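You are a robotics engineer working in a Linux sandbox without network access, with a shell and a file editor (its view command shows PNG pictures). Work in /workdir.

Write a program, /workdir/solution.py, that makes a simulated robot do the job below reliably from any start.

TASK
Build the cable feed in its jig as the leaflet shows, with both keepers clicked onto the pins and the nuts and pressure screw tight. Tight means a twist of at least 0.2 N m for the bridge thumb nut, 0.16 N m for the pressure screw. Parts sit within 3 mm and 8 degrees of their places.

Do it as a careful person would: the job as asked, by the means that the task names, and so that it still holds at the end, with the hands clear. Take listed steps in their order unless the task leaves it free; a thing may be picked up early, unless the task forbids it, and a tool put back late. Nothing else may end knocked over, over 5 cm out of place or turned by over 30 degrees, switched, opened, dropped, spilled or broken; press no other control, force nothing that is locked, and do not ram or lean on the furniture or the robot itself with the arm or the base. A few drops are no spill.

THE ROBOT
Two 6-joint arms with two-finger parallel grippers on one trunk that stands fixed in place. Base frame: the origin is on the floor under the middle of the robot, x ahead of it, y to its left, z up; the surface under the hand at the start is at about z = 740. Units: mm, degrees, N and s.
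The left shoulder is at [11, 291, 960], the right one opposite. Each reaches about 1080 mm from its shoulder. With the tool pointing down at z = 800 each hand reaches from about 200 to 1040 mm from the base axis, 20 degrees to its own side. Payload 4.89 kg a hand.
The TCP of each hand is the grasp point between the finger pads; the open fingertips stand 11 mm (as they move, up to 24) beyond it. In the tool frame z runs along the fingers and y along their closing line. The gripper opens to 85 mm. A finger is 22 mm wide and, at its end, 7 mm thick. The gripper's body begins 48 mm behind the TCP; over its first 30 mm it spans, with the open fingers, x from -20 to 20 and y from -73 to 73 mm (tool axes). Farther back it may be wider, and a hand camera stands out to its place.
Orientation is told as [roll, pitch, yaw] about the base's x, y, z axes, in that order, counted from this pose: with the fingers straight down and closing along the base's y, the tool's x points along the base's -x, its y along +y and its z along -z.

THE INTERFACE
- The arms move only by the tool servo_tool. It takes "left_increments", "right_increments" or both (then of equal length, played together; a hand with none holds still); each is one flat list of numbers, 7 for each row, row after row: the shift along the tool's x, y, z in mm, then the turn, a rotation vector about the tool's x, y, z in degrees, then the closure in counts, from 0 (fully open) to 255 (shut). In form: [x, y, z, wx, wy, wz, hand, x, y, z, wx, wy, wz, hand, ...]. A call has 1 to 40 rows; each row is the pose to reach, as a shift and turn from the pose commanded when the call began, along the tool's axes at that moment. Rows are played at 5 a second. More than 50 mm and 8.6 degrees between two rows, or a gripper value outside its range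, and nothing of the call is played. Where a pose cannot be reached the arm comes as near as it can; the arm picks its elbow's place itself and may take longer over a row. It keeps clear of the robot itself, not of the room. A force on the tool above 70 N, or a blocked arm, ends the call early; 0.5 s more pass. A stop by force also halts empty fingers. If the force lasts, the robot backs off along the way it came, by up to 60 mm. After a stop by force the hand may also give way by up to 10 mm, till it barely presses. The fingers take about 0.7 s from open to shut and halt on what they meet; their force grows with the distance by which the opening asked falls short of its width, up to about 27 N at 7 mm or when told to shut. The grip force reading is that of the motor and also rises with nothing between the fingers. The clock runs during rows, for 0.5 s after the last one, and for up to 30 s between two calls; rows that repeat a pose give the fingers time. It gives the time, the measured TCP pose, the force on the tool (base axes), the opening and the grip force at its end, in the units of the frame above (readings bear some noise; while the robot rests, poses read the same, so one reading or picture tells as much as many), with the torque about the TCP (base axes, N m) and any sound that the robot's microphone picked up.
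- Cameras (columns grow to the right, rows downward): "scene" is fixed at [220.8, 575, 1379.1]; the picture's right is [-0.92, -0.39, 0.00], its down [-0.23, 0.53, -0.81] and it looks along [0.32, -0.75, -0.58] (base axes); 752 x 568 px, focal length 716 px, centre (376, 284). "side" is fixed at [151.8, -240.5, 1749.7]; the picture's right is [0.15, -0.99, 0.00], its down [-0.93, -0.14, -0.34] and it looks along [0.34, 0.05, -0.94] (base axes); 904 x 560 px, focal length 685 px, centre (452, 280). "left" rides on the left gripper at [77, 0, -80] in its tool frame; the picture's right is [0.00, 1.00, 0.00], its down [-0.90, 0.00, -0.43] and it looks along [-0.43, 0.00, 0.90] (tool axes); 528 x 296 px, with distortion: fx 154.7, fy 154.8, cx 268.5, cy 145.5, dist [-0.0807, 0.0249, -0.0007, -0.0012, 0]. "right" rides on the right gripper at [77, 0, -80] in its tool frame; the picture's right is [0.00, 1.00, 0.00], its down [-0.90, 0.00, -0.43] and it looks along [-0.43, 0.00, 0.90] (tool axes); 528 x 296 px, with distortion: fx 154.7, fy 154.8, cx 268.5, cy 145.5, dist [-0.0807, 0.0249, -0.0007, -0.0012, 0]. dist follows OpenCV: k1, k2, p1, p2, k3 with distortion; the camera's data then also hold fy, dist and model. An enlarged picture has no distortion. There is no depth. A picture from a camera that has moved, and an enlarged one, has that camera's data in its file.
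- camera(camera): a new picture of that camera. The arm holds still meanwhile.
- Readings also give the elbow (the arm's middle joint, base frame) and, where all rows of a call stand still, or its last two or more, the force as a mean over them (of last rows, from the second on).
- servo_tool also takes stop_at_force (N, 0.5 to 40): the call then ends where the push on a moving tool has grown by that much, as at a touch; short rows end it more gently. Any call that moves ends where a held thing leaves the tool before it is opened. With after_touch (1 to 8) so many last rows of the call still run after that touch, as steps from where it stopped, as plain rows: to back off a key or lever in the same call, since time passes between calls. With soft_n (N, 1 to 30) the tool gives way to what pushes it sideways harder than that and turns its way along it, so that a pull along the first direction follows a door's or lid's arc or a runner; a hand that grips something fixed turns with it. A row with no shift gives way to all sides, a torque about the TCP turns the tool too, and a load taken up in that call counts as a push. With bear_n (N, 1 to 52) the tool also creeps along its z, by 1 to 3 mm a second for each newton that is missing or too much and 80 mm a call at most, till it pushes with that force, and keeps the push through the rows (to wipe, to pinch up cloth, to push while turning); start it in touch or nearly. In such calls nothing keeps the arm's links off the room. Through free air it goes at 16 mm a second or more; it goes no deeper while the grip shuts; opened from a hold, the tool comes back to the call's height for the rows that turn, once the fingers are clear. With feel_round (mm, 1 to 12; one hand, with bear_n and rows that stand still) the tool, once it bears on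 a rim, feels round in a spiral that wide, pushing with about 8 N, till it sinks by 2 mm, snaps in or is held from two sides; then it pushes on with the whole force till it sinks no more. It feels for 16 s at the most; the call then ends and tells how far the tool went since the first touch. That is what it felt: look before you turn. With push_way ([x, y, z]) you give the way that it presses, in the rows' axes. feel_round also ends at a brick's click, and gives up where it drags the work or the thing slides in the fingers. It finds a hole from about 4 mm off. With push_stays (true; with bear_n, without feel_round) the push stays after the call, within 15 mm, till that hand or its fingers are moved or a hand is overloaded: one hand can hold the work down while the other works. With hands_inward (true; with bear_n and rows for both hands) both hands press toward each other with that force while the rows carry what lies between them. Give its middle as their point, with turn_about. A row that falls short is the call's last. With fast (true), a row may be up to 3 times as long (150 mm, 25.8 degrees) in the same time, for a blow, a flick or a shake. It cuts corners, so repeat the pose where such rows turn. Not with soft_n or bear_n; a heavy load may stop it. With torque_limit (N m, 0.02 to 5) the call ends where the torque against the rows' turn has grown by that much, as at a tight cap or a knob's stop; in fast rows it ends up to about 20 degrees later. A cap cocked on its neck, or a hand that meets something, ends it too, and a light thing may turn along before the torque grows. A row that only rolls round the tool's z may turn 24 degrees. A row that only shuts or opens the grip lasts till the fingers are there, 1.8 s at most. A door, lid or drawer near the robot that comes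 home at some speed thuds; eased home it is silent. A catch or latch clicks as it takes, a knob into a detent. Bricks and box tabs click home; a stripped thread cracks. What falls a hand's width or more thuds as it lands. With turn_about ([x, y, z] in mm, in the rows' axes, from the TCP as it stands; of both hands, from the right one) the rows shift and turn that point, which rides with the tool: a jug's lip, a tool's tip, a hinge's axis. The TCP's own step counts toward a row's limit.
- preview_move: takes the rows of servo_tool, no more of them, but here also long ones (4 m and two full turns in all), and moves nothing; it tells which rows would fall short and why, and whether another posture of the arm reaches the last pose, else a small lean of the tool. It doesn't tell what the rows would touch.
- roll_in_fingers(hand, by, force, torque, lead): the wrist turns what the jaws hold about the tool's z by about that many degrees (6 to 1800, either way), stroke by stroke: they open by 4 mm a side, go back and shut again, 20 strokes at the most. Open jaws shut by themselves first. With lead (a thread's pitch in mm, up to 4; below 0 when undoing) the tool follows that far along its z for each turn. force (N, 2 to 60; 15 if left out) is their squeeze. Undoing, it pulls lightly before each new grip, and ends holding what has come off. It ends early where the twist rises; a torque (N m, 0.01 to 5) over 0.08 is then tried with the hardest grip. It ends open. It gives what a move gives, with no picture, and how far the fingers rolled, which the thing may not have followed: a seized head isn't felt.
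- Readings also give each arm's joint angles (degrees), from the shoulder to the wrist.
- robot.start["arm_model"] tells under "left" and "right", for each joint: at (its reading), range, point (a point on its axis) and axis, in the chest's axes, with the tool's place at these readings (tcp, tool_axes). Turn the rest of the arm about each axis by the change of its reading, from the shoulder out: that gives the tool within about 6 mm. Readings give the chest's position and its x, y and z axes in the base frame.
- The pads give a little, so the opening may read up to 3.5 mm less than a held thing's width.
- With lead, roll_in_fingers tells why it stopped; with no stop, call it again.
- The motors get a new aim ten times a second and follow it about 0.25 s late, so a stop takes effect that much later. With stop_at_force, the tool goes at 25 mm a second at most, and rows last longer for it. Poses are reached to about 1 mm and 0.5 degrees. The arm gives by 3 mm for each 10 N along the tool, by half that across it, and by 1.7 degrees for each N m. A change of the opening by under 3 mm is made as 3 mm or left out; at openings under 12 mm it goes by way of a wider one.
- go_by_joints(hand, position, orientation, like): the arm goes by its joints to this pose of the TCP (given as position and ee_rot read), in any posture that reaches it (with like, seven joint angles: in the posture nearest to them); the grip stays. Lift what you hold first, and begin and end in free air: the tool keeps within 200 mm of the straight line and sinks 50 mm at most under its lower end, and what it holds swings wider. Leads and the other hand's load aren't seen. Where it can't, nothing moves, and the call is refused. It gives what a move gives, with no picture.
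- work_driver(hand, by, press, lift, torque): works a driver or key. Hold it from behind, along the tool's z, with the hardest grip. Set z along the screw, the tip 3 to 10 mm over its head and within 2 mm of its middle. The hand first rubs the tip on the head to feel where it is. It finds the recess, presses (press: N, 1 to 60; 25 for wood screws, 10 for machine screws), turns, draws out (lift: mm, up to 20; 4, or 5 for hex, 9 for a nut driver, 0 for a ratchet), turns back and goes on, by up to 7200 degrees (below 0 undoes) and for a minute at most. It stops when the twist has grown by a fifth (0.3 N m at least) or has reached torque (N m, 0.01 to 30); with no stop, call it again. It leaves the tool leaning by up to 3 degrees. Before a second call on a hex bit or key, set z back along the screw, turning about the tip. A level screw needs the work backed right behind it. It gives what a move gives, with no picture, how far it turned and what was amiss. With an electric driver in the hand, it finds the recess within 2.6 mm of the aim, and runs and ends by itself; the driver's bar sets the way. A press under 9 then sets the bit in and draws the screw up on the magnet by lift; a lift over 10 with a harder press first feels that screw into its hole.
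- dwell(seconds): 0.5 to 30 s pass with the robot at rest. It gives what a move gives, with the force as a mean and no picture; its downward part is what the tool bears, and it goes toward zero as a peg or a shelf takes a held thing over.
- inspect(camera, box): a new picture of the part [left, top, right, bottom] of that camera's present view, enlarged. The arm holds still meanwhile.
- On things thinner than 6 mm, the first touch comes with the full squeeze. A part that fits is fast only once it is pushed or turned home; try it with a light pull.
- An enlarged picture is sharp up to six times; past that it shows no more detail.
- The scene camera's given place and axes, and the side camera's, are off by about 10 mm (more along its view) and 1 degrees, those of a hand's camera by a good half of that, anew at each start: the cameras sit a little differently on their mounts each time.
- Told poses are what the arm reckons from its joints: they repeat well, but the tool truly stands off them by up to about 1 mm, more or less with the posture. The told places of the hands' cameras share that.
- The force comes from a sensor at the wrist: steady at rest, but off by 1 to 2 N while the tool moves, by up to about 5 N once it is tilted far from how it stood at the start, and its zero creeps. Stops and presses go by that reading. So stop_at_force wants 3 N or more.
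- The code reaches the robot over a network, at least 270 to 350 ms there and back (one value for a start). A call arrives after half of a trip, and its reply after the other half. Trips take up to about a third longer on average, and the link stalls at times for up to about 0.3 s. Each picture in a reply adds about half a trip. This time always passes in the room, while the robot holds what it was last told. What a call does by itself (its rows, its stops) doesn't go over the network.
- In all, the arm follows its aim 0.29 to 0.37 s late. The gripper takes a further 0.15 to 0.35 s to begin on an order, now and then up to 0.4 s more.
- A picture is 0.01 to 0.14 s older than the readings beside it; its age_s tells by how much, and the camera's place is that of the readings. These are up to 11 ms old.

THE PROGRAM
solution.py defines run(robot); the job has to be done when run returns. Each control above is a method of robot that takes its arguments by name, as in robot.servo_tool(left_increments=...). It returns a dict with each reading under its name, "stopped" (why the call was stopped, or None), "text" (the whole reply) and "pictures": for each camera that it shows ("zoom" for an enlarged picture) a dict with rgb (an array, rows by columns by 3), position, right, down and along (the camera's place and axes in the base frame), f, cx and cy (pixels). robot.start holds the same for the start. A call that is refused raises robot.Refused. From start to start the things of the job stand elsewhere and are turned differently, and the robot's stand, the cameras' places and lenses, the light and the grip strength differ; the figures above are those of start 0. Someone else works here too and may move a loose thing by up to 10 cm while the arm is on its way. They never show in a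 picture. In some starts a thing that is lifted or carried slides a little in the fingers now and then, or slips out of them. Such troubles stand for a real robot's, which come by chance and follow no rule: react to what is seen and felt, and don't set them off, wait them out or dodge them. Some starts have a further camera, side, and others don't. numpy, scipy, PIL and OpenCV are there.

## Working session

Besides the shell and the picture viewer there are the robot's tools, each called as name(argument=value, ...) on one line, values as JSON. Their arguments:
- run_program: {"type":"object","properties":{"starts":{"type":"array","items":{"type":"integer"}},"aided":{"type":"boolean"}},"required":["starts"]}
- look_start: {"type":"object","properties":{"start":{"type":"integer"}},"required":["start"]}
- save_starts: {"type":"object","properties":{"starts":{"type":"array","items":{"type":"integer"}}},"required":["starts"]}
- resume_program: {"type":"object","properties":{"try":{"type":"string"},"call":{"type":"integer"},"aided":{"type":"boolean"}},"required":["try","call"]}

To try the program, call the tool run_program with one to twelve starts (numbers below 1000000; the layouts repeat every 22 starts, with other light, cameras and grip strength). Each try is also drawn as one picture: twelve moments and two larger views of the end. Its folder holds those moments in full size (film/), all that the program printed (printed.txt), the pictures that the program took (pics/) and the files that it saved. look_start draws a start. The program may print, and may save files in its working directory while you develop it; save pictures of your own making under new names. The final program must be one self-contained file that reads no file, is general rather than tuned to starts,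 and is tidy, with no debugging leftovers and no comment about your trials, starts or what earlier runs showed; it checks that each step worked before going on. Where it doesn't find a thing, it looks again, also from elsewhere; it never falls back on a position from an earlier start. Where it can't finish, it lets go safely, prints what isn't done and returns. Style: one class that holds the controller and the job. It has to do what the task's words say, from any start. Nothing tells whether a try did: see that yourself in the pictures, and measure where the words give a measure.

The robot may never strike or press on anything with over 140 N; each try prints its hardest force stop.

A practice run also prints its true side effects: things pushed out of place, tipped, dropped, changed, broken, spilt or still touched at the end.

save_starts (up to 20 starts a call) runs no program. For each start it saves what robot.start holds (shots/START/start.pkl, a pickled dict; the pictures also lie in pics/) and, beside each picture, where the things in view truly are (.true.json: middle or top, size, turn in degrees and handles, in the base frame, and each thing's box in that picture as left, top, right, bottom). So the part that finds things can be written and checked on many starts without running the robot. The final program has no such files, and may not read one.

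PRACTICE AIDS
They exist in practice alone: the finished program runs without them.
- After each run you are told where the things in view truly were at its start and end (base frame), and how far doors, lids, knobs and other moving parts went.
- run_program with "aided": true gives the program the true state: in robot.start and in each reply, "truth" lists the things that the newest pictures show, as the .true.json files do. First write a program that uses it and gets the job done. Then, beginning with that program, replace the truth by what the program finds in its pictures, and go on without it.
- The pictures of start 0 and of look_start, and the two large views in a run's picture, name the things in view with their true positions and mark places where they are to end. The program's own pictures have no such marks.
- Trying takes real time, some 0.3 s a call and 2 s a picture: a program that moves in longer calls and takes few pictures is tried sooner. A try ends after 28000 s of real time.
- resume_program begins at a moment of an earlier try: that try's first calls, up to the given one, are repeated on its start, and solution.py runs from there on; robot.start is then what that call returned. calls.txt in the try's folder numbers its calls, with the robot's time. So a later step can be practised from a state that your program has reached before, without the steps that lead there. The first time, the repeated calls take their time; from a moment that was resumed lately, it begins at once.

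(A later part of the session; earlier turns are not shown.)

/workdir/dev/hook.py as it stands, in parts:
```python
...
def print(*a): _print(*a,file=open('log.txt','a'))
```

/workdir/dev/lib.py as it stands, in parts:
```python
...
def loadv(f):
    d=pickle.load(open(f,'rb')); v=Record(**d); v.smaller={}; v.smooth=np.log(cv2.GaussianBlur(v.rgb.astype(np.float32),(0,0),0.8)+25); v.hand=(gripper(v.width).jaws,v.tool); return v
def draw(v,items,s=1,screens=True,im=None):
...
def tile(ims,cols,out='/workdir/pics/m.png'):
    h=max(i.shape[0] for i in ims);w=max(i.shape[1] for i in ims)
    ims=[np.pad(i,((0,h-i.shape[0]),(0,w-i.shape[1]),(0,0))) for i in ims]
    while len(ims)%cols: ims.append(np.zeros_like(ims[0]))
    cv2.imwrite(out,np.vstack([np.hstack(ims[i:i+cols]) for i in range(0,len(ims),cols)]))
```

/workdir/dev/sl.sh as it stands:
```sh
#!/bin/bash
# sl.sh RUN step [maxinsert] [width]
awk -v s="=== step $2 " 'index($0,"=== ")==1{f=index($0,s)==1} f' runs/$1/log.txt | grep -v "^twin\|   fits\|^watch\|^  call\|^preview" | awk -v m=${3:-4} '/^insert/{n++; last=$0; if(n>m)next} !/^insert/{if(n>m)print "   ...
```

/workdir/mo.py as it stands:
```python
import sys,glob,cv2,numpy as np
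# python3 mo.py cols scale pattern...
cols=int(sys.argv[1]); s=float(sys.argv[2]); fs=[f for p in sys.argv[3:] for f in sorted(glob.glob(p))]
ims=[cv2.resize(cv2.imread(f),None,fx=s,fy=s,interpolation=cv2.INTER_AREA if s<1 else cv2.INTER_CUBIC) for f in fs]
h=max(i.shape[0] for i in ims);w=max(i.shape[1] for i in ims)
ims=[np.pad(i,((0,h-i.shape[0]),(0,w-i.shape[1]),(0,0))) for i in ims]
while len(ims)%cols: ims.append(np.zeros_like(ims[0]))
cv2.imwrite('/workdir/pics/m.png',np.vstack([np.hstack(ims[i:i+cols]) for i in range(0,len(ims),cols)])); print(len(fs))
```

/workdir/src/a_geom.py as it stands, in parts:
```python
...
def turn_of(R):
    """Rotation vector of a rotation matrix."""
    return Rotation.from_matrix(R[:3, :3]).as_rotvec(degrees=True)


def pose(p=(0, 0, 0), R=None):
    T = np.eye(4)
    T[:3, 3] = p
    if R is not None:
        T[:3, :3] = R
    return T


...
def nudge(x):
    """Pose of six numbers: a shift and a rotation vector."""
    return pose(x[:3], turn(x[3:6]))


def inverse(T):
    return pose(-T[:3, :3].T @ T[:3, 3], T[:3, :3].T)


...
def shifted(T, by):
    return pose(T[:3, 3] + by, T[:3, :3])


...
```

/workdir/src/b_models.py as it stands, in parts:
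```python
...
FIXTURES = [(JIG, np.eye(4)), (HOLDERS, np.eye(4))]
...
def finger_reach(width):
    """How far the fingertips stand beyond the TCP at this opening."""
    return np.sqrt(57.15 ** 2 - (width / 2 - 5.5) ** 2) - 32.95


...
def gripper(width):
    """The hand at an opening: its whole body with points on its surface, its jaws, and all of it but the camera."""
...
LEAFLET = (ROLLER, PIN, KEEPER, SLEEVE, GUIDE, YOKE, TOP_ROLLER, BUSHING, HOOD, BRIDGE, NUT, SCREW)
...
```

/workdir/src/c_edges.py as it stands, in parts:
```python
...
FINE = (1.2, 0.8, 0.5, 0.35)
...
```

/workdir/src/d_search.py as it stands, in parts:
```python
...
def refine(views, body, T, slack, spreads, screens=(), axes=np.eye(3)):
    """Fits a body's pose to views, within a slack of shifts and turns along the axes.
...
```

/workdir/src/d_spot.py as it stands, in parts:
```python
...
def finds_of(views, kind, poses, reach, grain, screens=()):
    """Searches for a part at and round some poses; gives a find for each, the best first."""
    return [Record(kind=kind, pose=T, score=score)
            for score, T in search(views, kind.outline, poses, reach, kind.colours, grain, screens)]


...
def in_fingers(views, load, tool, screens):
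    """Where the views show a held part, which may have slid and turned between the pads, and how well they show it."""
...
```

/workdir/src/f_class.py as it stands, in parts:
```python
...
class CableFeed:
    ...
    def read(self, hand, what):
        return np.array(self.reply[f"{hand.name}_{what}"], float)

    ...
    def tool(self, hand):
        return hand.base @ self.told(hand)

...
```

View /workdir/pics/m.png

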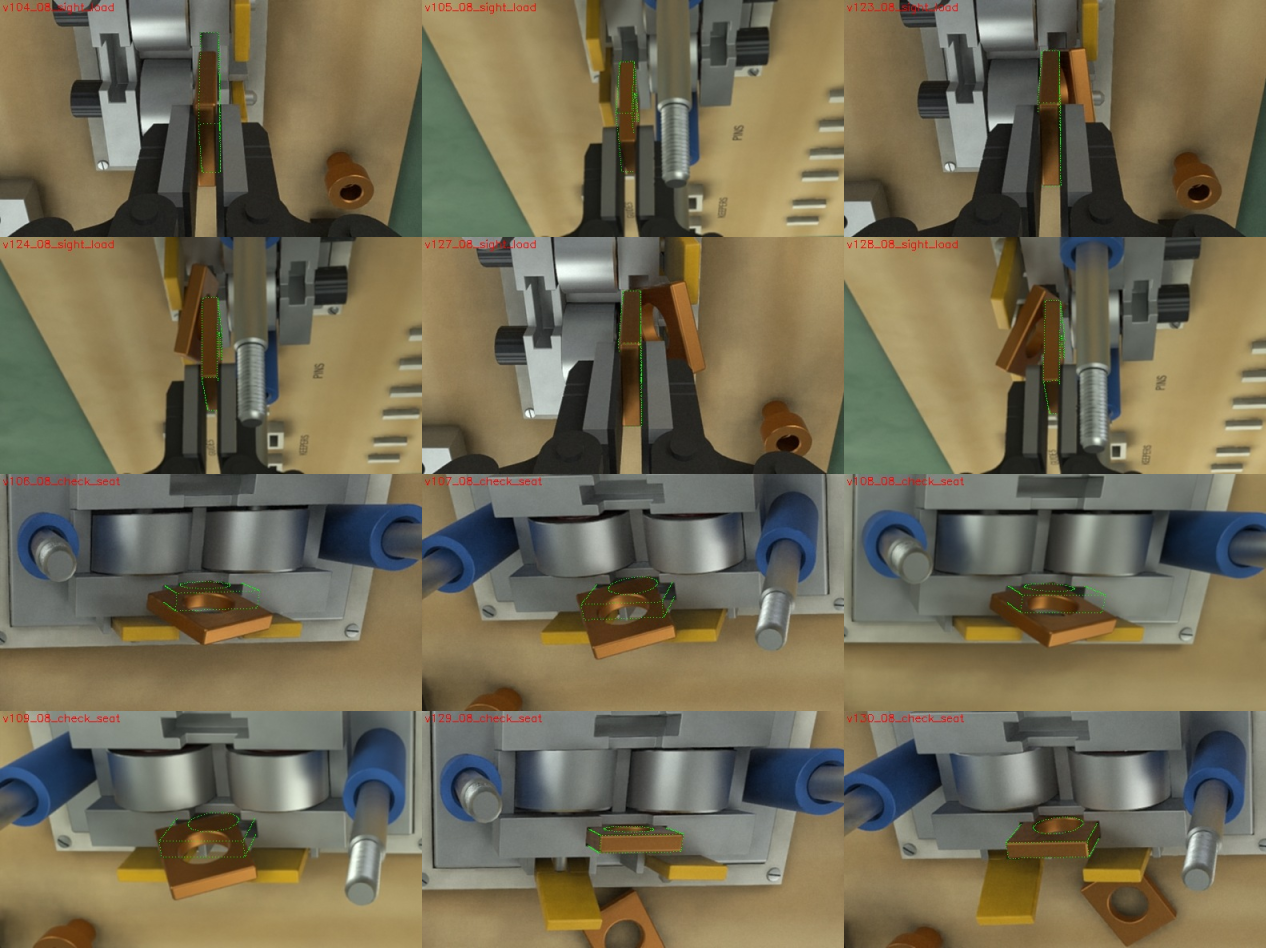

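```bash
cd /workdir && for f in runs/019_*/log.txt; do awk -v f=$f '/^=== step/{s=$3" "$4" "$5} /^plan/{p=$0} /left the tool/{print f, s; print "      "substr(p,1,90); print "      "substr($0,1,150)}' $f; done; for f in runs/019_*/log.txt; do echo -n "$f: "; awk '/^=== step/{s=$3} /^in hand/{print s,$0}' $f | tr -d '[]' | awk '{m=sqrt($5*$5+$6*$6+$7*$7); a=sqrt($8*$8+$9*$9+$10*$10); if(m>2.5||a>3||$4<0.62) printf "(%s: %.2f %.1fmm %.0fdeg) ",$1,$4,m,a}'; echo; done
```

```text
runs/019_start48/log.txt 1 lower roller
      plan left fit 0.6 34 [-133.69  232.27   48.86    0.      0.      0.    -34.54]
        call 93 left {} at [-134.53  231.83   72.48] off aim [-0.78 -0.23 -0.39] F [ 0.4  0.  -0.3] w 0.0 | stopped in row 4 (left hand): the held thing lef
runs/019_start48/log.txt 13 post bushing
      plan right fit 1.5 36 [  81.51 -348.06   23.43    0.      0.      0.     87.01]
        call 498 right {} at [  80.96 -347.8   124.42] off aim [  80.96 -290.8   -60.81] F [-0.4  1.   0.2] w 0.0 | stopped in row 4 (right hand): the held 
runs/019_start49/log.txt 12 post bushing
      plan right fit 0.1 36 [-105.02 -316.19   40.43    0.      0.      0.      6.41]
        call 470 right {} at [-105.79 -316.49  200.49] off aim [-105.79 -373.49   15.25] F [-0.6 -0.3  0.8] w 0.0 | stopped in row 7 (right hand): the held 
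runs/019_start56/log.txt 14 roller hood
      plan right fit 3.1 46 [ -69.33 -355.74   22.1    18.36   -0.39    0.     49.28]
        call 687 right {} at [ -69.63 -356.18  196.78] off aim [ -69.63 -356.18   57.95] F [-0.4 -1.7  0.5] w 0.0 | stopped in row 8 (right hand): the held 
runs/019_start59/log.txt 3 axle pin
      plan left fit 0.0 30 [-22.52 174.36  31.15   0.     0.     0.     0.  ]
        call 154 left {} at [-68.26  75.57 186.09] off aim [ 44.74  96.57 136.95] F [-0.4 -0.2  0.7] w 0.0 | stopped in row 11 (left hand): the held thing l
runs/019_start44/log.txt: (12: 0.66 3.4mm 8deg) (12: 0.75 3.6mm 8deg) (18: 0.60 0.6mm 1deg) 
runs/019_start48/log.txt: (10: 0.78 6.3mm 1deg) (11: 0.71 3.9mm 0deg) 
runs/019_start49/log.txt: (18: 0.60 4.0mm 3deg) 
runs/019_start51/log.txt: 
runs/019_start53/log.txt: (18: 0.60 0.5mm 0deg) 
runs/019_start56/log.txt: (8: 0.51 3.5mm 24deg) (18: 0.57 0.8mm 1deg) (18: 0.52 6.2mm 2deg) 
runs/019_start59/log.txt: (7: 0.71 3.6mm 1deg) (7: 0.82 3.0mm 1deg) 
runs/019_start63/log.txt: (18: 0.61 1.2mm 1deg) 
```

```bash
cd /workdir && bash dev/sl.sh 019_start56 18 20 200; echo; bash dev/sl.sh 019_start49 18 20 200; echo; bash dev/sl.sh 019_start59 3 4 200;  echo; bash dev/sl.sh 019_start53 11 4 200; echo; bash dev/sl.sh 019_start48 16 4 200 | head -12
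```

```text
=== step 18 pressure screw call 847 clock 2413.6 real 2963
examine pressure screw -> pressure screw [  -3.26 -297.42   33.93] [-0.03  0.02  1.  ] 0.91 0.66
plan right fit 0.8 49 [  -2.65 -297.55   50.84    0.44    2.09    0.    -29.78]
last look 0.84 0.61 [ 0.46 -0.02 -0.02] [ 0.    0.01 -0.41]
clasp pressure screw 35 35.3
jig seen right 0.71 [-0.11 -0.01  0.01] [ 0.01 -0.   -0.04]
jig seen left 0.54 [ 0.56 -0.42  0.03] [-0.   -0.    0.04]
in hand 0.57 [ 0.74 -0.18 -0.07] [-0.12 -1.45  0.14]
carrier seen 0.84 [ -0.08  -0.74 111.24] [-0.02 -0.03 -0.03]
insert [0. 0. 0.] [ 0.32 -0.18 12.79] [-0.21 -0.06 -0.14]
insert [ 1.22 -0.18  0.  ] [ 0.42 -0.38 12.99] [ 0.19 -0.36  0.35]
insert [-0.58 -0.18  0.  ] [ 0.42  0.12 12.69] [-0.11  0.44 -0.15]
insert [0.77 0.6  0.  ] [ 0.22  0.22 12.79] [ 0.09 -0.16 -0.15]
insert [-0.13 -0.96  0.  ] [-0.18 -0.28 12.79] [ 0.09 -0.16 -0.15]
insert [-0.13  0.6   0.  ] [ 0.62  0.52 12.89] [-0.11  0.24  0.25]
insert [ 0.77 -0.96  0.  ] [ 0.92 -0.38 12.89] [-0.11  0.14  0.15]
insert [1.88 0.72 0.  ] [ 0.92 -0.38 12.79] [ 0.29 -0.06 -0.36]
insert [0.93 1.51 0.  ] [ 0.92  0.62 12.79] [-0.41  0.04  0.16]
insert [-0.3   1.51  0.  ] [ 0.62  0.62 12.69] [-0.41 -0.16 -0.04]
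insert [-1.24  0.72  0.  ] [ 0.02  0.52 12.99] [ 0.39 -0.36 -0.16]
insert [-1.45 -0.49  0.  ] [-0.48  0.82 12.79] [ 0.29 -0.26  0.24]
insert [-0.84 -1.56  0.  ] [-0.58  0.23 12.99] [ 0.19 -0.16 -0.25]
insert [ 0.32 -1.98  0.  ] [-0.38 -0.48 12.99] [0.39 0.15 0.34]
insert [ 1.48 -1.56  0.  ] [-0.18 -0.68 12.99] [ 0.09  0.44 -0.05]
insert [ 2.09 -0.49  0.  ] [ 0.02 -0.78 14.09] [-0.01  0.34  0.15]
Trouble: the pressure screw does not go in.
jig seen right 0.7 [0.4  0.25 0.03] [ 0.01  0.   -0.12]
jig seen left 0.82 [ 0.23 -0.24  0.02] [ 0.01 -0.01  0.01]
in hand 0.52 [-1.87  0.77  5.86] [-0.17  2.38  0.05]
carrier seen 0.81 [  0.33  -0.48 111.11] [ 0.1   0.03 -0.04]
glide missed [  0.27  -3.67 179.66] [ -1.14  -1.03 179.21] clock: 2510.7 | left_position: [542.6, 74.2, 1069.5] | left_ee_rot: [0.2, -44.9, -35.4] | left_wrist_force: [0.1, -0.3, 3.6] | left_torque: [
insert [0. 0. 0.] [1.33 0.15 7.05] [0.04 0.37 0.11]
rolled [2.33 0.45 5.25] -129.9431220981146 52.1 : [[1.0, 0.0, 0.0], [0.0, 1.0, 0.0], [0.0, 0.0, 1.0]] | fingers rolled: 1030.0 | strokes: 7
rolled [1.53 0.25 2.95] -129.64298555716823 52.1 : [[1.0, 0.0, 0.0], [0.0, 1.0, 0.0], [0.0, 0.0, 1.0]] | fingers rolled: 900.0 | strokes: 6
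rolled [1.73 0.35 2.75] 3.6570255957143836 52.1 [1.0, 0.0, 0.0], [0.0, 1.0, 0.0], [0.0, 0.0, 1.0]] | fingers rolled: 202.0 | strokes: 4 | stopped: the twist at the wrist rose to the torque asked for
seated pressure screw 0.63 0.7 [ 0.16 -0.33  0.26] [0.75 1.52 2.44]
seated pressure screw 0.63 0.7 [ 0.19 -0.37  0.2 ] [0.57 1.49 2.43]

=== step 18 pressure screw call 689 clock 1881.4 real 1834
examine pressure screw -> pressure screw [  -4.06 -297.49   34.45] [0.   0.03 1.  ] 0.9 0.64
plan right fit 0.7 49 [  -3.82 -297.99   51.37    1.71    0.8     0.    -29.46]
last look 0.83 0.63 [-0.73 -0.19 -0.04] [0.01 0.05 0.15]
clasp pressure screw 35 35.3
jig seen right 0.83 [-0.11 -0.09 -0.01] [ 0.01 -0.01 -0.02]
jig seen left 0.66 [ 0.66 -0.79  0.05] [-0.01 -0.   -0.03]
in hand 0.6 [0.01 0.04 3.95] [ 0.06  3.15 -0.06]
carrier seen 0.83 [ -0.31   0.12 111.1 ] [-0.07 -0.01  0.3 ]
insert [0. 0. 0.] [-0.07  0.12 19.56] [ 0.05 -0.34  0.07]
insert [0.83 0.12 0.  ] [ 0.63  0.31 19.76] [-0.05  0.46  0.07]
insert [-0.97  0.12  0.  ] [-0.87  0.02 19.66] [ 0.05 -0.24  0.07]
insert [0.38 0.9  0.  ] [-0.17  0.92 20.06] [ 0.05 -0.24  0.07]
insert [-0.52 -0.66  0.  ] [-0.17 -0.68 19.56] [-0.35  0.06  0.05]
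insert [-0.52  0.9   0.  ] [-0.07  0.52 19.86] [ 0.35  0.06 -0.41]
insert [ 0.38 -0.66  0.  ] [-0.07 -0.38 19.76] [-0.05  0.46  0.07]
insert [1.49 1.02 0.  ] [ 1.23  0.91 20.06] [-0.05 -0.24  0.07]
insert [0.55 1.81 0.  ] [ 1.24  2.01 19.96] [-0.05 -0.24  0.07]
insert [-0.69  1.81  0.  ] [-1.36  1.92 19.96] [-0.05  0.26  0.07]
insert [-1.63  1.02  0.  ] [-1.77  0.13 18.26] [-0.05  0.26  0.07]
insert [-1.84 -0.2   0.  ] [-1.07  0.92 19.56] [ 0.15 -0.53  0.08]
insert [-1.23 -1.26  0.  ] [-0.97 -0.77  9.06] [ 0.15  0.16 -0.42]
rolled [1.53 0.22 5.36] -119.59876781147082 52.1 : [[1.0, 0.0, 0.0], [0.0, 1.0, 0.0], [0.0, 0.0, 1.0]] | fingers rolled: 1020.0 | strokes: 7
rolled [ 1.53 -0.08  2.06] -120.00508818886819 52.1 : [[1.0, 0.0, 0.0], [0.0, 1.0, 0.0], [0.0, 0.0, 1.0]] | fingers rolled: 900.0 | strokes: 6
rolled [ 1.13 -0.58  1.36] -43.36071212119351 52.8 [1.0, 0.0, 0.0], [0.0, 1.0, 0.0], [0.0, 0.0, 1.0]] | fingers rolled: 305.0 | strokes: 4 | stopped: the twist at the wrist rose to the torque asked fo
seated pressure screw 0.66 0.68 [-0.02 -0.15 -0.3 ] [ 1.13  1.11 23.9 ]
seated pressure screw 0.66 0.68 [-0.02 -0.15 -0.3 ] [ 1.13  1.11 23.9 ]

=== step 3 axle pin call 142 clock 328.1 real 543
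examine axle pin -> axle pin [ 13.98 174.36  13.  ] [0. 0. 1.] 0.85 0.7
plan left fit 0.0 30 [-22.52 174.36  31.15   0.     0.     0.     0.  ]
last look 0.83 0.76 [-0.13 -0.06 -0.02] [-0.   -0.06 -0.79]
clasp axle pin 16 15.6
Trouble: the axle pin slipped out of the fingers.
seated axle pin 0.22 0.33 [-0.16 -0.32 -0.08] [ 0.   -0.95 -0.02]
seated axle pin 0.22 0.35 [ 0.45 -1.54 -0.09] [ 0.    0.12 -0.19]
survey 0 [('bridge', [86, -185, 11], 1.0, 1.2), ('yoke', [-102, -160, 8], 1.0, 1.19), ('screw', [-3, -298, 35], 1.0, 1.03), ('hood', [-75, -313, 10], 1.0, 1.18), ('sleeve', [98, -79, 27], 1.0, 1.2), (
survey 0 [('bridge', [86, -185, 11], 1.0, 1.18), ('yoke', [-102, -160, 8], 1.0, 1.2), ('screw', [-3, -297, 35], 1.0, 1.0), ('hood', [-75, -314, 10], 1.0, 1.19), ('sleeve', [98, -79, 27], 1.0, 1.21), (
survey 1 [('bridge', [85, -185, 11], 1.0, 1.13), ('yoke', [-103, -160, 8], 1.0, 1.1), ('screw', [-2, -298, 36], 1.0, 1.06), ('hood', [-74, -313, 10], 1.0, 1.15), ('sleeve', [99, -79, 27], 1.0, 1.2), (
examine axle pin -> axle pin [-17.85 131.57  16.22] [-0.01  0.    1.  ] 0.89 0.72
plan left pass 1.3 22 [-33.97 131.41  30.26   0.    -0.5    0.     0.56]
last look 0.9 0.72 [ 0.02 -0.07 -0.04] [-0.    0.05  0.56]
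clasp axle pin 8 7.6
Trouble: the axle pin cannot be passed on.
set down [-65. 405. -17.] [-65.   405.     9.18   0.     0.     0.     0.  ] [-0.  0.  1.] [-0.09 -0.12 -2.25]
examine axle pin -> axle pin [-49.79 405.09 -11.09] [-0.08 -0.    1.  ] 0.82 0.74
plan left pass 3.0 22 [-61.47 405.12  10.46  -0.01  -4.4    0.    -0.16]
last look 0.8 0.63 [ 0.01 -0.1  -0.02] [-0.    0.03  0.23]
clasp axle pin 8 8.0
Trouble: the axle pin cannot be passed on.
set down [-65. 405. -17.] [ -62.4   416.39   10.46   -4.29    0.98    0.   -102.86] [-0.08 -0.    1.  ] [0.21 0.19 0.07]
examine axle pin -> axle pin [-64.05 405.46 -11.09] [-0.08 -0.    1.  ] 0.82 0.8
plan left fit 2.1 30 [-71.54 371.27   9.8   -4.3    0.94   0.    77.64]
last look 0.79 0.7 [ 0.06  0.05 -0.02] [ 0.02 -0.   -0.15]
clasp axle pin 16 15.6
jig seen left 0.77 [ 0.13 -0.05  0.02] [ 0. -0. -0.]
jig seen right 0.8 [0.69 0.63 0.24] [-0.01  0.11  0.07]
in hand 0.7 [-0.58 -0.14 -0.44] [ 0.    0.4  -0.18]
insert [0. 0. 0.] [-33.32  -0.21  -0.22] [-0.03 -0.09  0.2 ]
pushed 14 [ 0.08 -0.3   0.07]
seated axle pin 0.76 0.62 [ 0.24  0.07 -0.  ] [ 0.    0.52 -0.1 ]
seated axle pin 0.76 0.6 [ 0.25  0.03 -0.04] [ 0.    0.57 -0.16]

=== step 11 top roller call 410 clock 925.6 real 1020
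examine top roller -> top roller [-170.16  192.63    1.56] [ 0.81 -0.    0.58] 1.08 0.66
plan left pass 9.5 49 [-168.71  184.3    20.92   23.26    4.07    0.    -33.56]
last look 0.97 0.67 [-0.57  0.05 -0.01] [-0.01 -0.01 -0.17]
clasp top roller 35 35.5
Trouble: the top roller cannot be passed on.
set down [-65. 390. -17.] [-57.59 390.    21.35   0.    20.54   0.    -0.  ] [ 0.81 -0.29  0.5 ] [ 0.28  0.16 -0.43]
examine top roller -> top roller [-64.68 388.34   1.56] [ 0.81 -0.    0.58] 1.11 0.7
plan left pass 4.5 49 [-57.2  387.7   12.08   3.06  35.41   0.    -4.93]
last look 1.07 0.74 [ 0.09 -0.04  0.05] [-0.01 -0.01  0.31]
clasp top roller 35 35.2
meeting 0 [-110.     74.14  254.14  -45.      0.      0.    -75.  ] [-110.     11.25  298.76   45.      0.      0.     -0.  ]
in hand 0.73 [-0.83 -0.47  2.11] [-0.1   0.18 -0.  ]
clasp top roller 20 19.9
jig seen right 0.87 [ 0.14  0.08 -0.02] [0.   0.04 0.01]
jig seen left 0.83 [0.44 0.06 0.07] [-0.02  0.01  0.04]
in hand 0.72 [ 1.   -0.44 -0.49] [-0.01  0.    0.16]
carrier seen 0.8 [ 0.63  0.32 71.84] [-0.03 -0.13 -0.11]
insert [0. 0. 0.] [ 0.51  0.17 -0.09] [ 0.18  0.1  -0.13]
seated top roller 0.69 0.34 [1.2  0.01 0.82] [ 0.   -1.25 -0.2 ]
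seated top roller 0.76 0.36 [1.36 0.02 0.72] [ 0.  -1.2  0. ]

=== step 16 thumb nut call 621 clock 1398.3 real 1458
examine thumb nut -> thumb nut [ -37.49 -151.13    8.  ] [-0. -0.  1.] 1.35 0.84
plan right fit 0.8 40 [ -37.49 -151.13   28.71    0.      0.      0.     48.86]
last look 1.29 0.89 [ 0.14  0.2  -0.02] [ 0.03 -0.02  0.  ]
clasp thumb nut 26 0.0
Trouble: the fingers missed the thumb nut.
seated thumb nut 0.18 0.1 [-0.16  0.23  0.16] [ 0.03 -0.65 -0.  ]
seated thumb nut 0.21 0.13 [-0.14  1.16 -0.08] [ 0.02 -0.53 -0.  ]
survey 0 [('screw', [-2, -298, 36], 1.0, 1.06), ('nut', [-102, -99, 8], 1.0, 1.23), ('nut', [-46, -197, 8], 1.0, 1.18)]
examine thumb nut -> thumb nut [-102.08  -99.47    8.  ] [0. 0. 1.] 1.37 0.85
plan right fit 0.0 40 [-102.08  -99.47   28.71    0.      0.      0.      1.17]
last look 1.28 0.88 [-0.06  0.14 -0.03] [-0.   -0.02  0.  ]
```

```bash
cd /workdir/runs && python3 ../mo.py 2 1.2 '019_start56/s*_18_sight_load*' '019_start49/s*_18_sight_load*'; grep -h "   fits" 019_start56/log.txt | tail -2;  grep -h "   fits" 019_start49/log.txt | tail -1; grep -A3 "^=== step 8" 019_start56/log.txt | head -1;  awk '/=== step 8/{f=1} f&&/   fits/{print; exit}' 019_start56/log.txt
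```

```text
6
   fits [0.55, 0.51, 0.51, 0.55] [0.75, 0.71, 0.69]
   fits [0.33, 0.52, 0.51, 0.52] [0.71, 0.7, 0.7]
   fits [0.53, 0.56, 0.6, 0.56] [0.73, 0.73, 0.72]
=== step 8 cable guide call 307 clock 685.6 real 870
   fits [0.45, 0.51, 0.51, 0.5] [0.9, 0.9, 0.9]
```

View /workdir/pics/m.png

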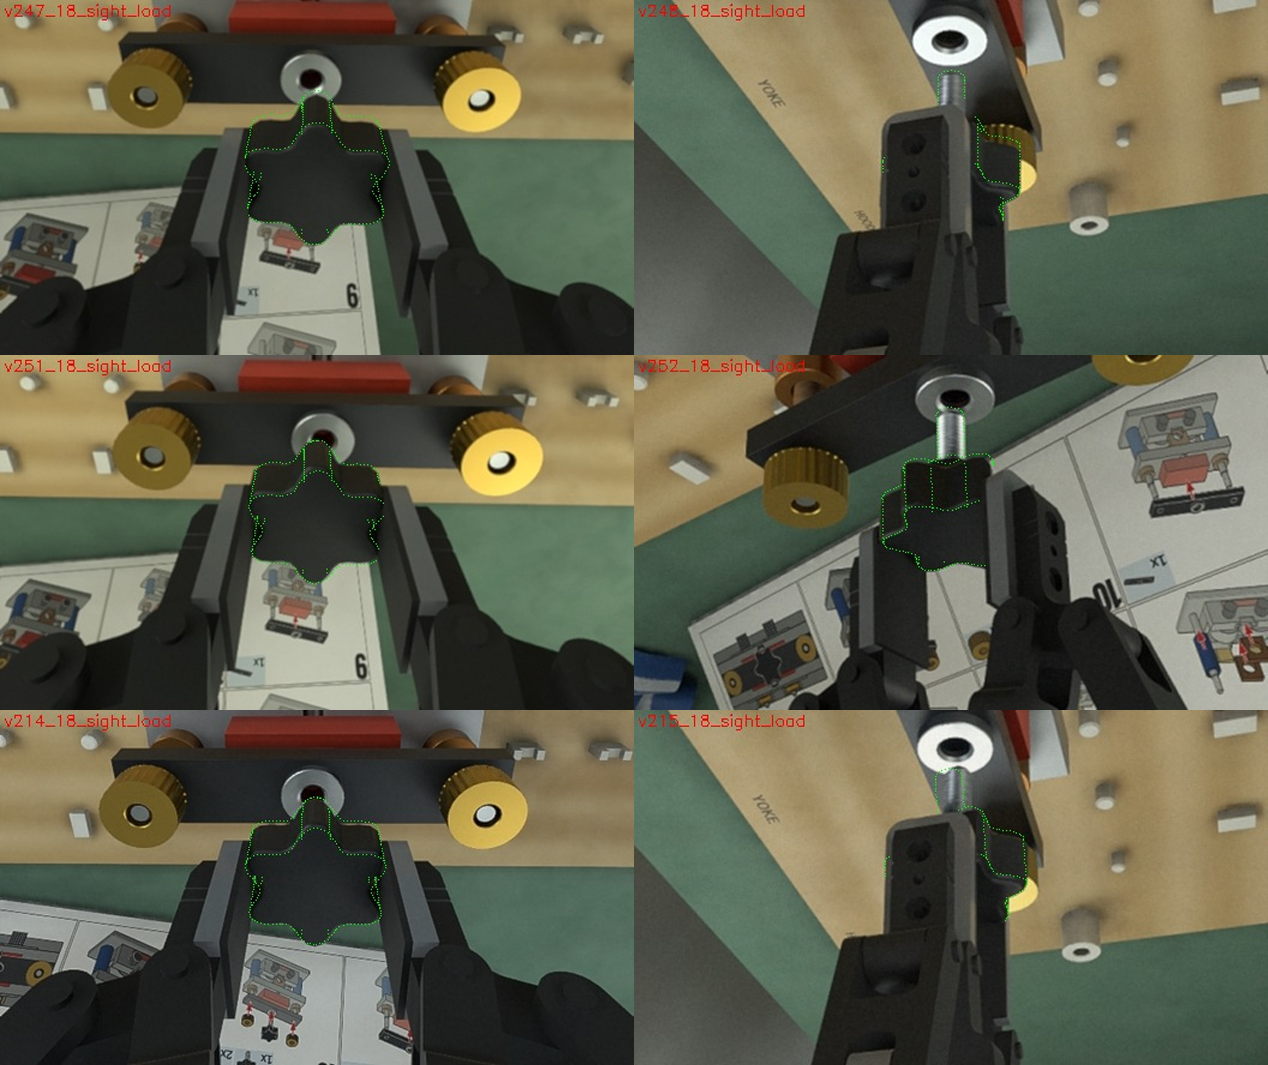

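```bash
cd /workdir && export OMP_NUM_THREADS=1 OPENBLAS_NUM_THREADS=1 && cat > dev/t_g56.py <<'E'
from lib import *
K={k.name:k for k in LEAFLET}
V=[loadv(f'runs/019_start56/v{n}_08_sight_load.pkl') for n in (104,105)]
name,grip,width=V[0].held; kind=K[name]; tool=V[0].tool
V[1].eye=shifted(V[1].eye,np.array([0.13-0.68,-0.16,-0.09]))
screens=[(gripper(round(width)).screen,tool)]+FIXTURES+[(K[n].body,T) for n,T in V[0].done]
pads=tool@pose((finger_reach(width)-6)*Z); expected=tool@grip
res=[]
for tilt in range(-45,46,5):
    S=[pads@nudge((0,0,z,0,tilt,0))@inverse(pads)@expected for z in np.arange(-9,12.1,1.5)]
    l=finds_of(V,kind,S,9,0.7,screens)[0]
    T,f=refine(V,kind.body,l.pose,[2,1,2,0.7,4,0.7],(1.8,*FINE),screens,tool[:3,:3])
    g=inverse(tool)@T
    print(tilt,round(l.score,2),round(f,2),g[:3,3]-grip[:3,3],turn_of(g@inverse(grip))); res.append((f,T))
T=max(res,key=lambda r:r[0])[1]
tile([draw(v,[],2)[:,300:800] for v in V]+[draw(v,[(kind.body,T)],2)[:,300:800] for v in V],2)
E
python3 dev/t_g56.py
```

```text
-45 0.87 0.68 [-0.73 -1.21  1.83] [  0.22 -45.81   0.17]
-40 0.87 0.66 [-8.15 -1.35 -1.77] [  0.18 -39.64   0.32]
-35 0.85 0.69 [ 0.34 -1.12  5.47] [  0.08 -34.38   0.21]
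-30 0.83 0.69 [ 1.52 -1.12  5.19] [ -0.03 -30.52   0.14]
-25 0.85 0.6 [ 1.93 -0.87  3.85] [  0.15 -23.99   0.02]
-20 0.86 0.65 [ 0.96 -1.11  2.36] [ -0.03 -19.8    0.05]
-15 0.89 0.67 [ 1.65 -1.    1.42] [ -0.18 -13.7   -0.03]
-10 0.9 0.7 [-0.35 -1.14 -1.54] [ -0.08 -10.3    0.1 ]
-5 0.92 0.75 [-0.18 -1.08 -0.53] [-0.16 -1.54  0.04]
0 0.94 0.73 [-0.61 -1.08 -0.15] [-0.16  0.04  0.07]
5 0.93 0.74 [-0.87 -1.08 -1.37] [-0.17  3.89  0.07]
10 0.93 0.73 [-1.42 -1.12 -1.47] [-0.15  9.61  0.16]
15 0.91 0.72 [-1.97 -1.17 -1.56] [-0.16 15.24  0.24]
20 0.9 0.7 [-2.27 -1.2  -1.39] [-0.18 20.04  0.27]
25 0.89 0.66 [-1.36 -1.21 -0.04] [-0.16 25.39  0.33]
30 0.87 0.65 [-0.9  -1.2   1.03] [-0.11 30.02  0.32]
35 0.84 0.68 [-1.06 -1.23 -2.67] [-0.19 35.76  0.32]
40 0.83 0.61 [ 0.51 -1.19 -1.56] [-0.13 39.98  0.25]
45 0.81 0.6 [ 2.1  -1.15  0.76] [-0.09 45.27  0.22]
```

View /workdir/pics/m.png

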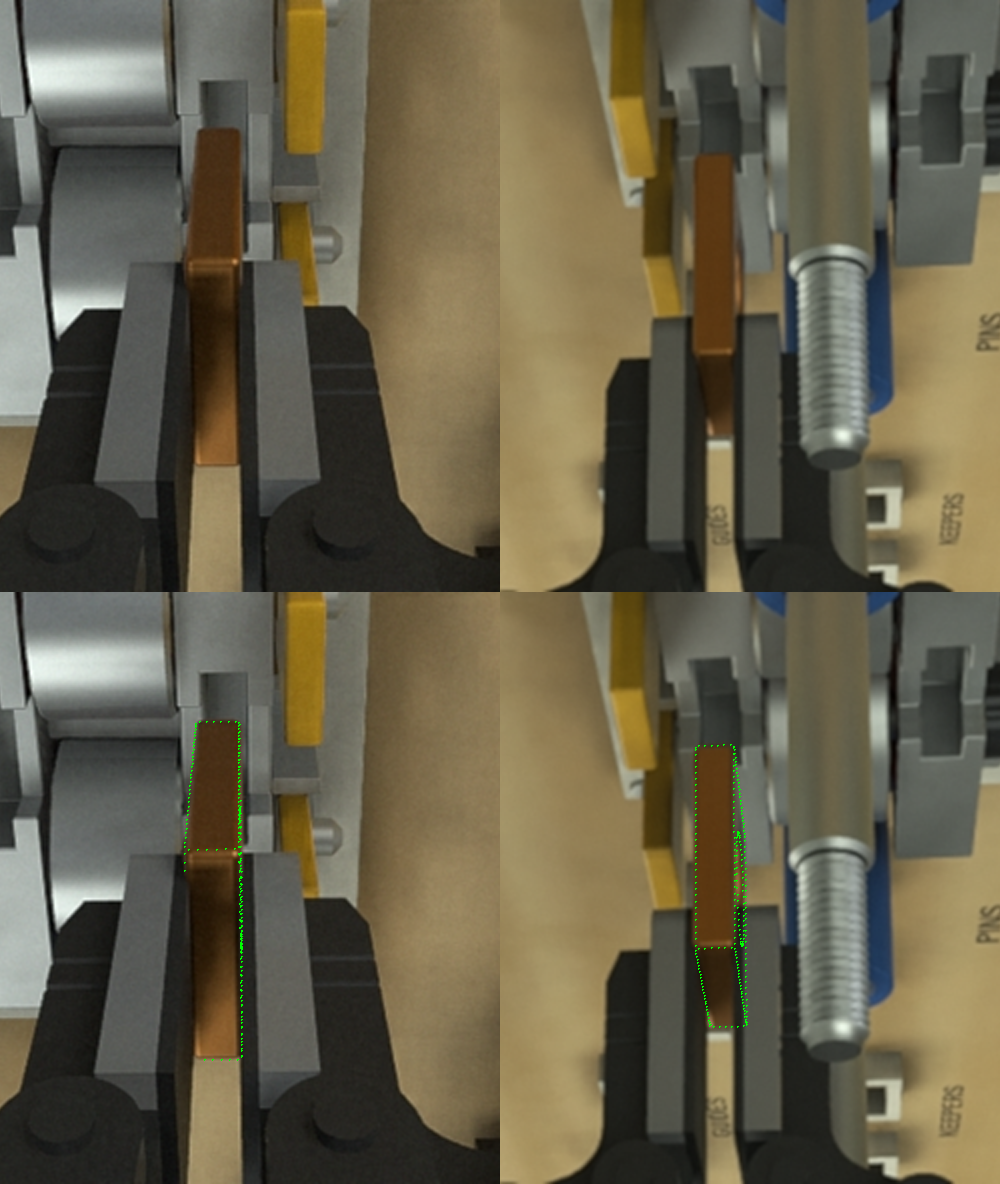

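```bash
cd /workdir && export OMP_NUM_THREADS=1 OPENBLAS_NUM_THREADS=1 && cat > dev/t_g56b.py <<'E'
from lib import *
K={k.name:k for k in LEAFLET}
for corr in (np.eye(4),pose((-.55,-.16,-.09)),nudge([.13,-.11,-.02,.01,.01,.01])@inverse(nudge([.68,.05,.07,0,.06,.04]))):
  V=[loadv(f'runs/019_start56/v{n}_08_sight_load.pkl') for n in (104,105)]
  name,grip,width=V[0].held; kind=K[name]; tool=V[0].tool
  V[1].eye=corr@V[1].eye
  screens=[(gripper(round(width)).screen,tool)]+FIXTURES+[(K[n].body,T) for n,T in V[0].done]
  T,f=in_fingers(V,Record(kind=kind,grip=grip,width=width),tool,screens)
  g=inverse(tool)@T; print(round(f,2),g[:3,3]-grip[:3,3],turn_of(g@inverse(grip)))
print(tool, V[0].eye@inverse(V[0].lens), sep='\n')
E
python3 dev/t_g56b.py
```

```text
   fits [0.58, 0.57, 0.57, 0.54] [np.float64(0.92), np.float64(0.91), np.float64(0.91)]
0.6 [ 0.1  -0.25 -0.72] [ 0.02 -0.89  0.25]
   fits [0.44, 0.52, 0.73, 0.52] [np.float64(0.91), np.float64(0.9), np.float64(0.9)]
0.73 [-1.86 -1.13 -1.9 ] [-0.14  5.26  0.15]
   fits [0.45, 0.51, 0.51, 0.5] [np.float64(0.9), np.float64(0.9), np.float64(0.9)]
0.51 [2.64 0.07 2.3 ] [-0.15 23.53  0.11]
[[ -0.     1.     0.    18.46]
 [  1.     0.    -0.     0.56]
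 [ -0.     0.    -1.   107.22]
 [  0.     0.     0.     1.  ]]
[[  1.     0.     0.    17.53]
 [  0.    -0.9   -0.43  77.21]
 [ -0.     0.43  -0.9  187.17]
 [  0.     0.     0.     1.  ]]
```

```bash
cd /workdir && export OMP_NUM_THREADS=1 OPENBLAS_NUM_THREADS=1 && cat > dev/pairs.py <<'E'
from lib import *
import re,os
K={k.name:k for k in LEAFLET}
def pairs(run):
    """(views, load, tool, screens, logged) for each sight_load of a run"""
    F=sorted(glob.glob(run+'/v*_sight_load.pkl')); L=open(run+'/log.txt').read().splitlines(); seen=[]; rec=[]
    for l in L:
        nums=lambda l:[float(x) for x in re.findall(r'-?\d+\.?\d*',l)]
        if l.startswith('jig seen'): n=nums(l); seen.append(nudge(n[1:7]) if n[0]>0.4 else np.eye(4))
        if l.startswith('in hand'): rec.append((seen[0]@inverse(seen[1]) if len(seen)==2 else np.eye(4),nums(l))); seen=[]
    for k,(c,log) in enumerate(rec):
        yield F[2*k],F[2*k+1],c,log
def load(a,b,c):
    V=[loadv(a),loadv(b)]; name,grip,width=V[0].held; tool=V[0].tool; V[1].eye=c@V[1].eye
    screens=[(gripper(round(width)).screen,tool)]+FIXTURES+[(K[n].body,T) for n,T in V[0].done]
    return V,Record(kind=K[name],grip=grip,width=width),tool,screens
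if __name__=='__main__':
  for run in sorted(glob.glob('runs/01[79]_*')):
    if not glob.glob(run+'/v*_sight_load.pkl'): continue
    d={'left':[],'right':[]}
    for a,b,c,log in pairs(run): d[pickle.load(open(a,'rb'))['who']].append(log[1:4])
    print(run,[(k,np.median(v,0).round(2),(1.48*np.median(np.abs(v-np.median(v,0)),0)).round(2)) for k,v in d.items() if v])
E
python3 dev/pairs.py | sed 's/array//g'
```

```text
runs/017_start25 [('left', ([-0.02, -0.27, -0.47]), ([0.44, 0.41, 0.58])), ('right', ([-0.  , -0.1 ,  0.05]), ([0.45, 0.18, 0.54]))]
runs/017_start27 [('left', ([-2.13, -1.  , -6.15]), ([0.9 , 1.49, 9.58])), ('right', ([ 1.55,  0.29, -0.55]), ([0., 0., 0.]))]
runs/017_start28 [('left', ([ 0.1 , -0.45, -0.44]), ([0.55, 0.33, 0.27])), ('right', ([ 0.06, -0.08, -0.13]), ([0.52, 0.28, 0.75]))]
runs/017_start33 [('left', ([ 0.34, -0.42, -0.19]), ([0.43, 0.78, 0.31])), ('right', ([ 0.04, -0.5 , -0.24]), ([0.35, 0.35, 0.44]))]
runs/017_start36 [('left', ([ 0.  , -0.33,  0.2 ]), ([0.61, 0.67, 0.44])), ('right', ([ 0.37,  0.03, -0.28]), ([0.55, 0.34, 1.64]))]
runs/017_start40 [('left', ([ 0.12, -0.36, -0.05]), ([0.89, 0.62, 0.34])), ('right', ([-0.02,  0.17,  0.41]), ([0.44, 0.09, 0.31]))]
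runs/017_start41 [('left', ([-1.66, -1.15, -0.36]), ([3.17, 1.47, 1.19])), ('right', ([0.34, 0.77, 0.16]), ([3.71, 0.21, 2.66]))]
runs/017_start42 [('left', ([-0.13, -0.2 , -0.22]), ([0.61, 0.56, 0.77])), ('right', ([ 0.26, -0.26, -0.17]), ([0.46, 0.15, 0.28]))]
runs/019_start44 [('left', ([ 0.18, -0.35, -0.23]), ([0.21, 0.33, 0.58])), ('right', ([ 0.33,  0.03, -0.2 ]), ([0.43, 0.3 , 0.82]))]
runs/019_start48 [('left', ([ 0.09, -0.58, -0.36]), ([0.47, 0.44, 0.56])), ('right', ([ 0.22, -0.01,  0.2 ]), ([0.67, 0.2 , 0.85]))]
runs/019_start49 [('left', ([ 0.18, -0.74, -0.24]), ([0.32, 0.9 , 0.41])), ('right', ([-0.28,  0.24,  0.45]), ([0.46, 0.36, 0.38]))]
runs/019_start51 [('left', ([0.16, 0.22, 0.07]), ([0.55, 0.47, 0.49])), ('right', ([-0.2 , -0.19,  0.26]), ([0.86, 0.16, 0.43]))]
runs/019_start53 [('left', ([ 0.03, -0.4 ,  0.48]), ([0.55, 0.22, 0.49])), ('right', ([ 0.51, -0.08, -0.6 ]), ([0.2 , 0.18, 0.72]))]
runs/019_start56 [('left', ([ 0.18, -0.32, -0.02]), ([0.81, 0.45, 0.58])), ('right', ([0.06, 0.09, 0.  ]), ([0.19, 0.5 , 0.32]))]
runs/019_start59 [('left', ([ 0.18, -0.04, -0.56]), ([0.5 , 0.6 , 0.42])), ('right', ([ 0.46, -0.23, -0.44]), ([0.3 , 0.24, 0.36]))]
runs/019_start63 [('left', ([-0.19, -0.02,  0.  ]), ([0.47, 0.41, 0.49])), ('right', ([ 0.1 ,  0.09, -0.03]), ([0.58, 0.19, 0.56]))]
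```

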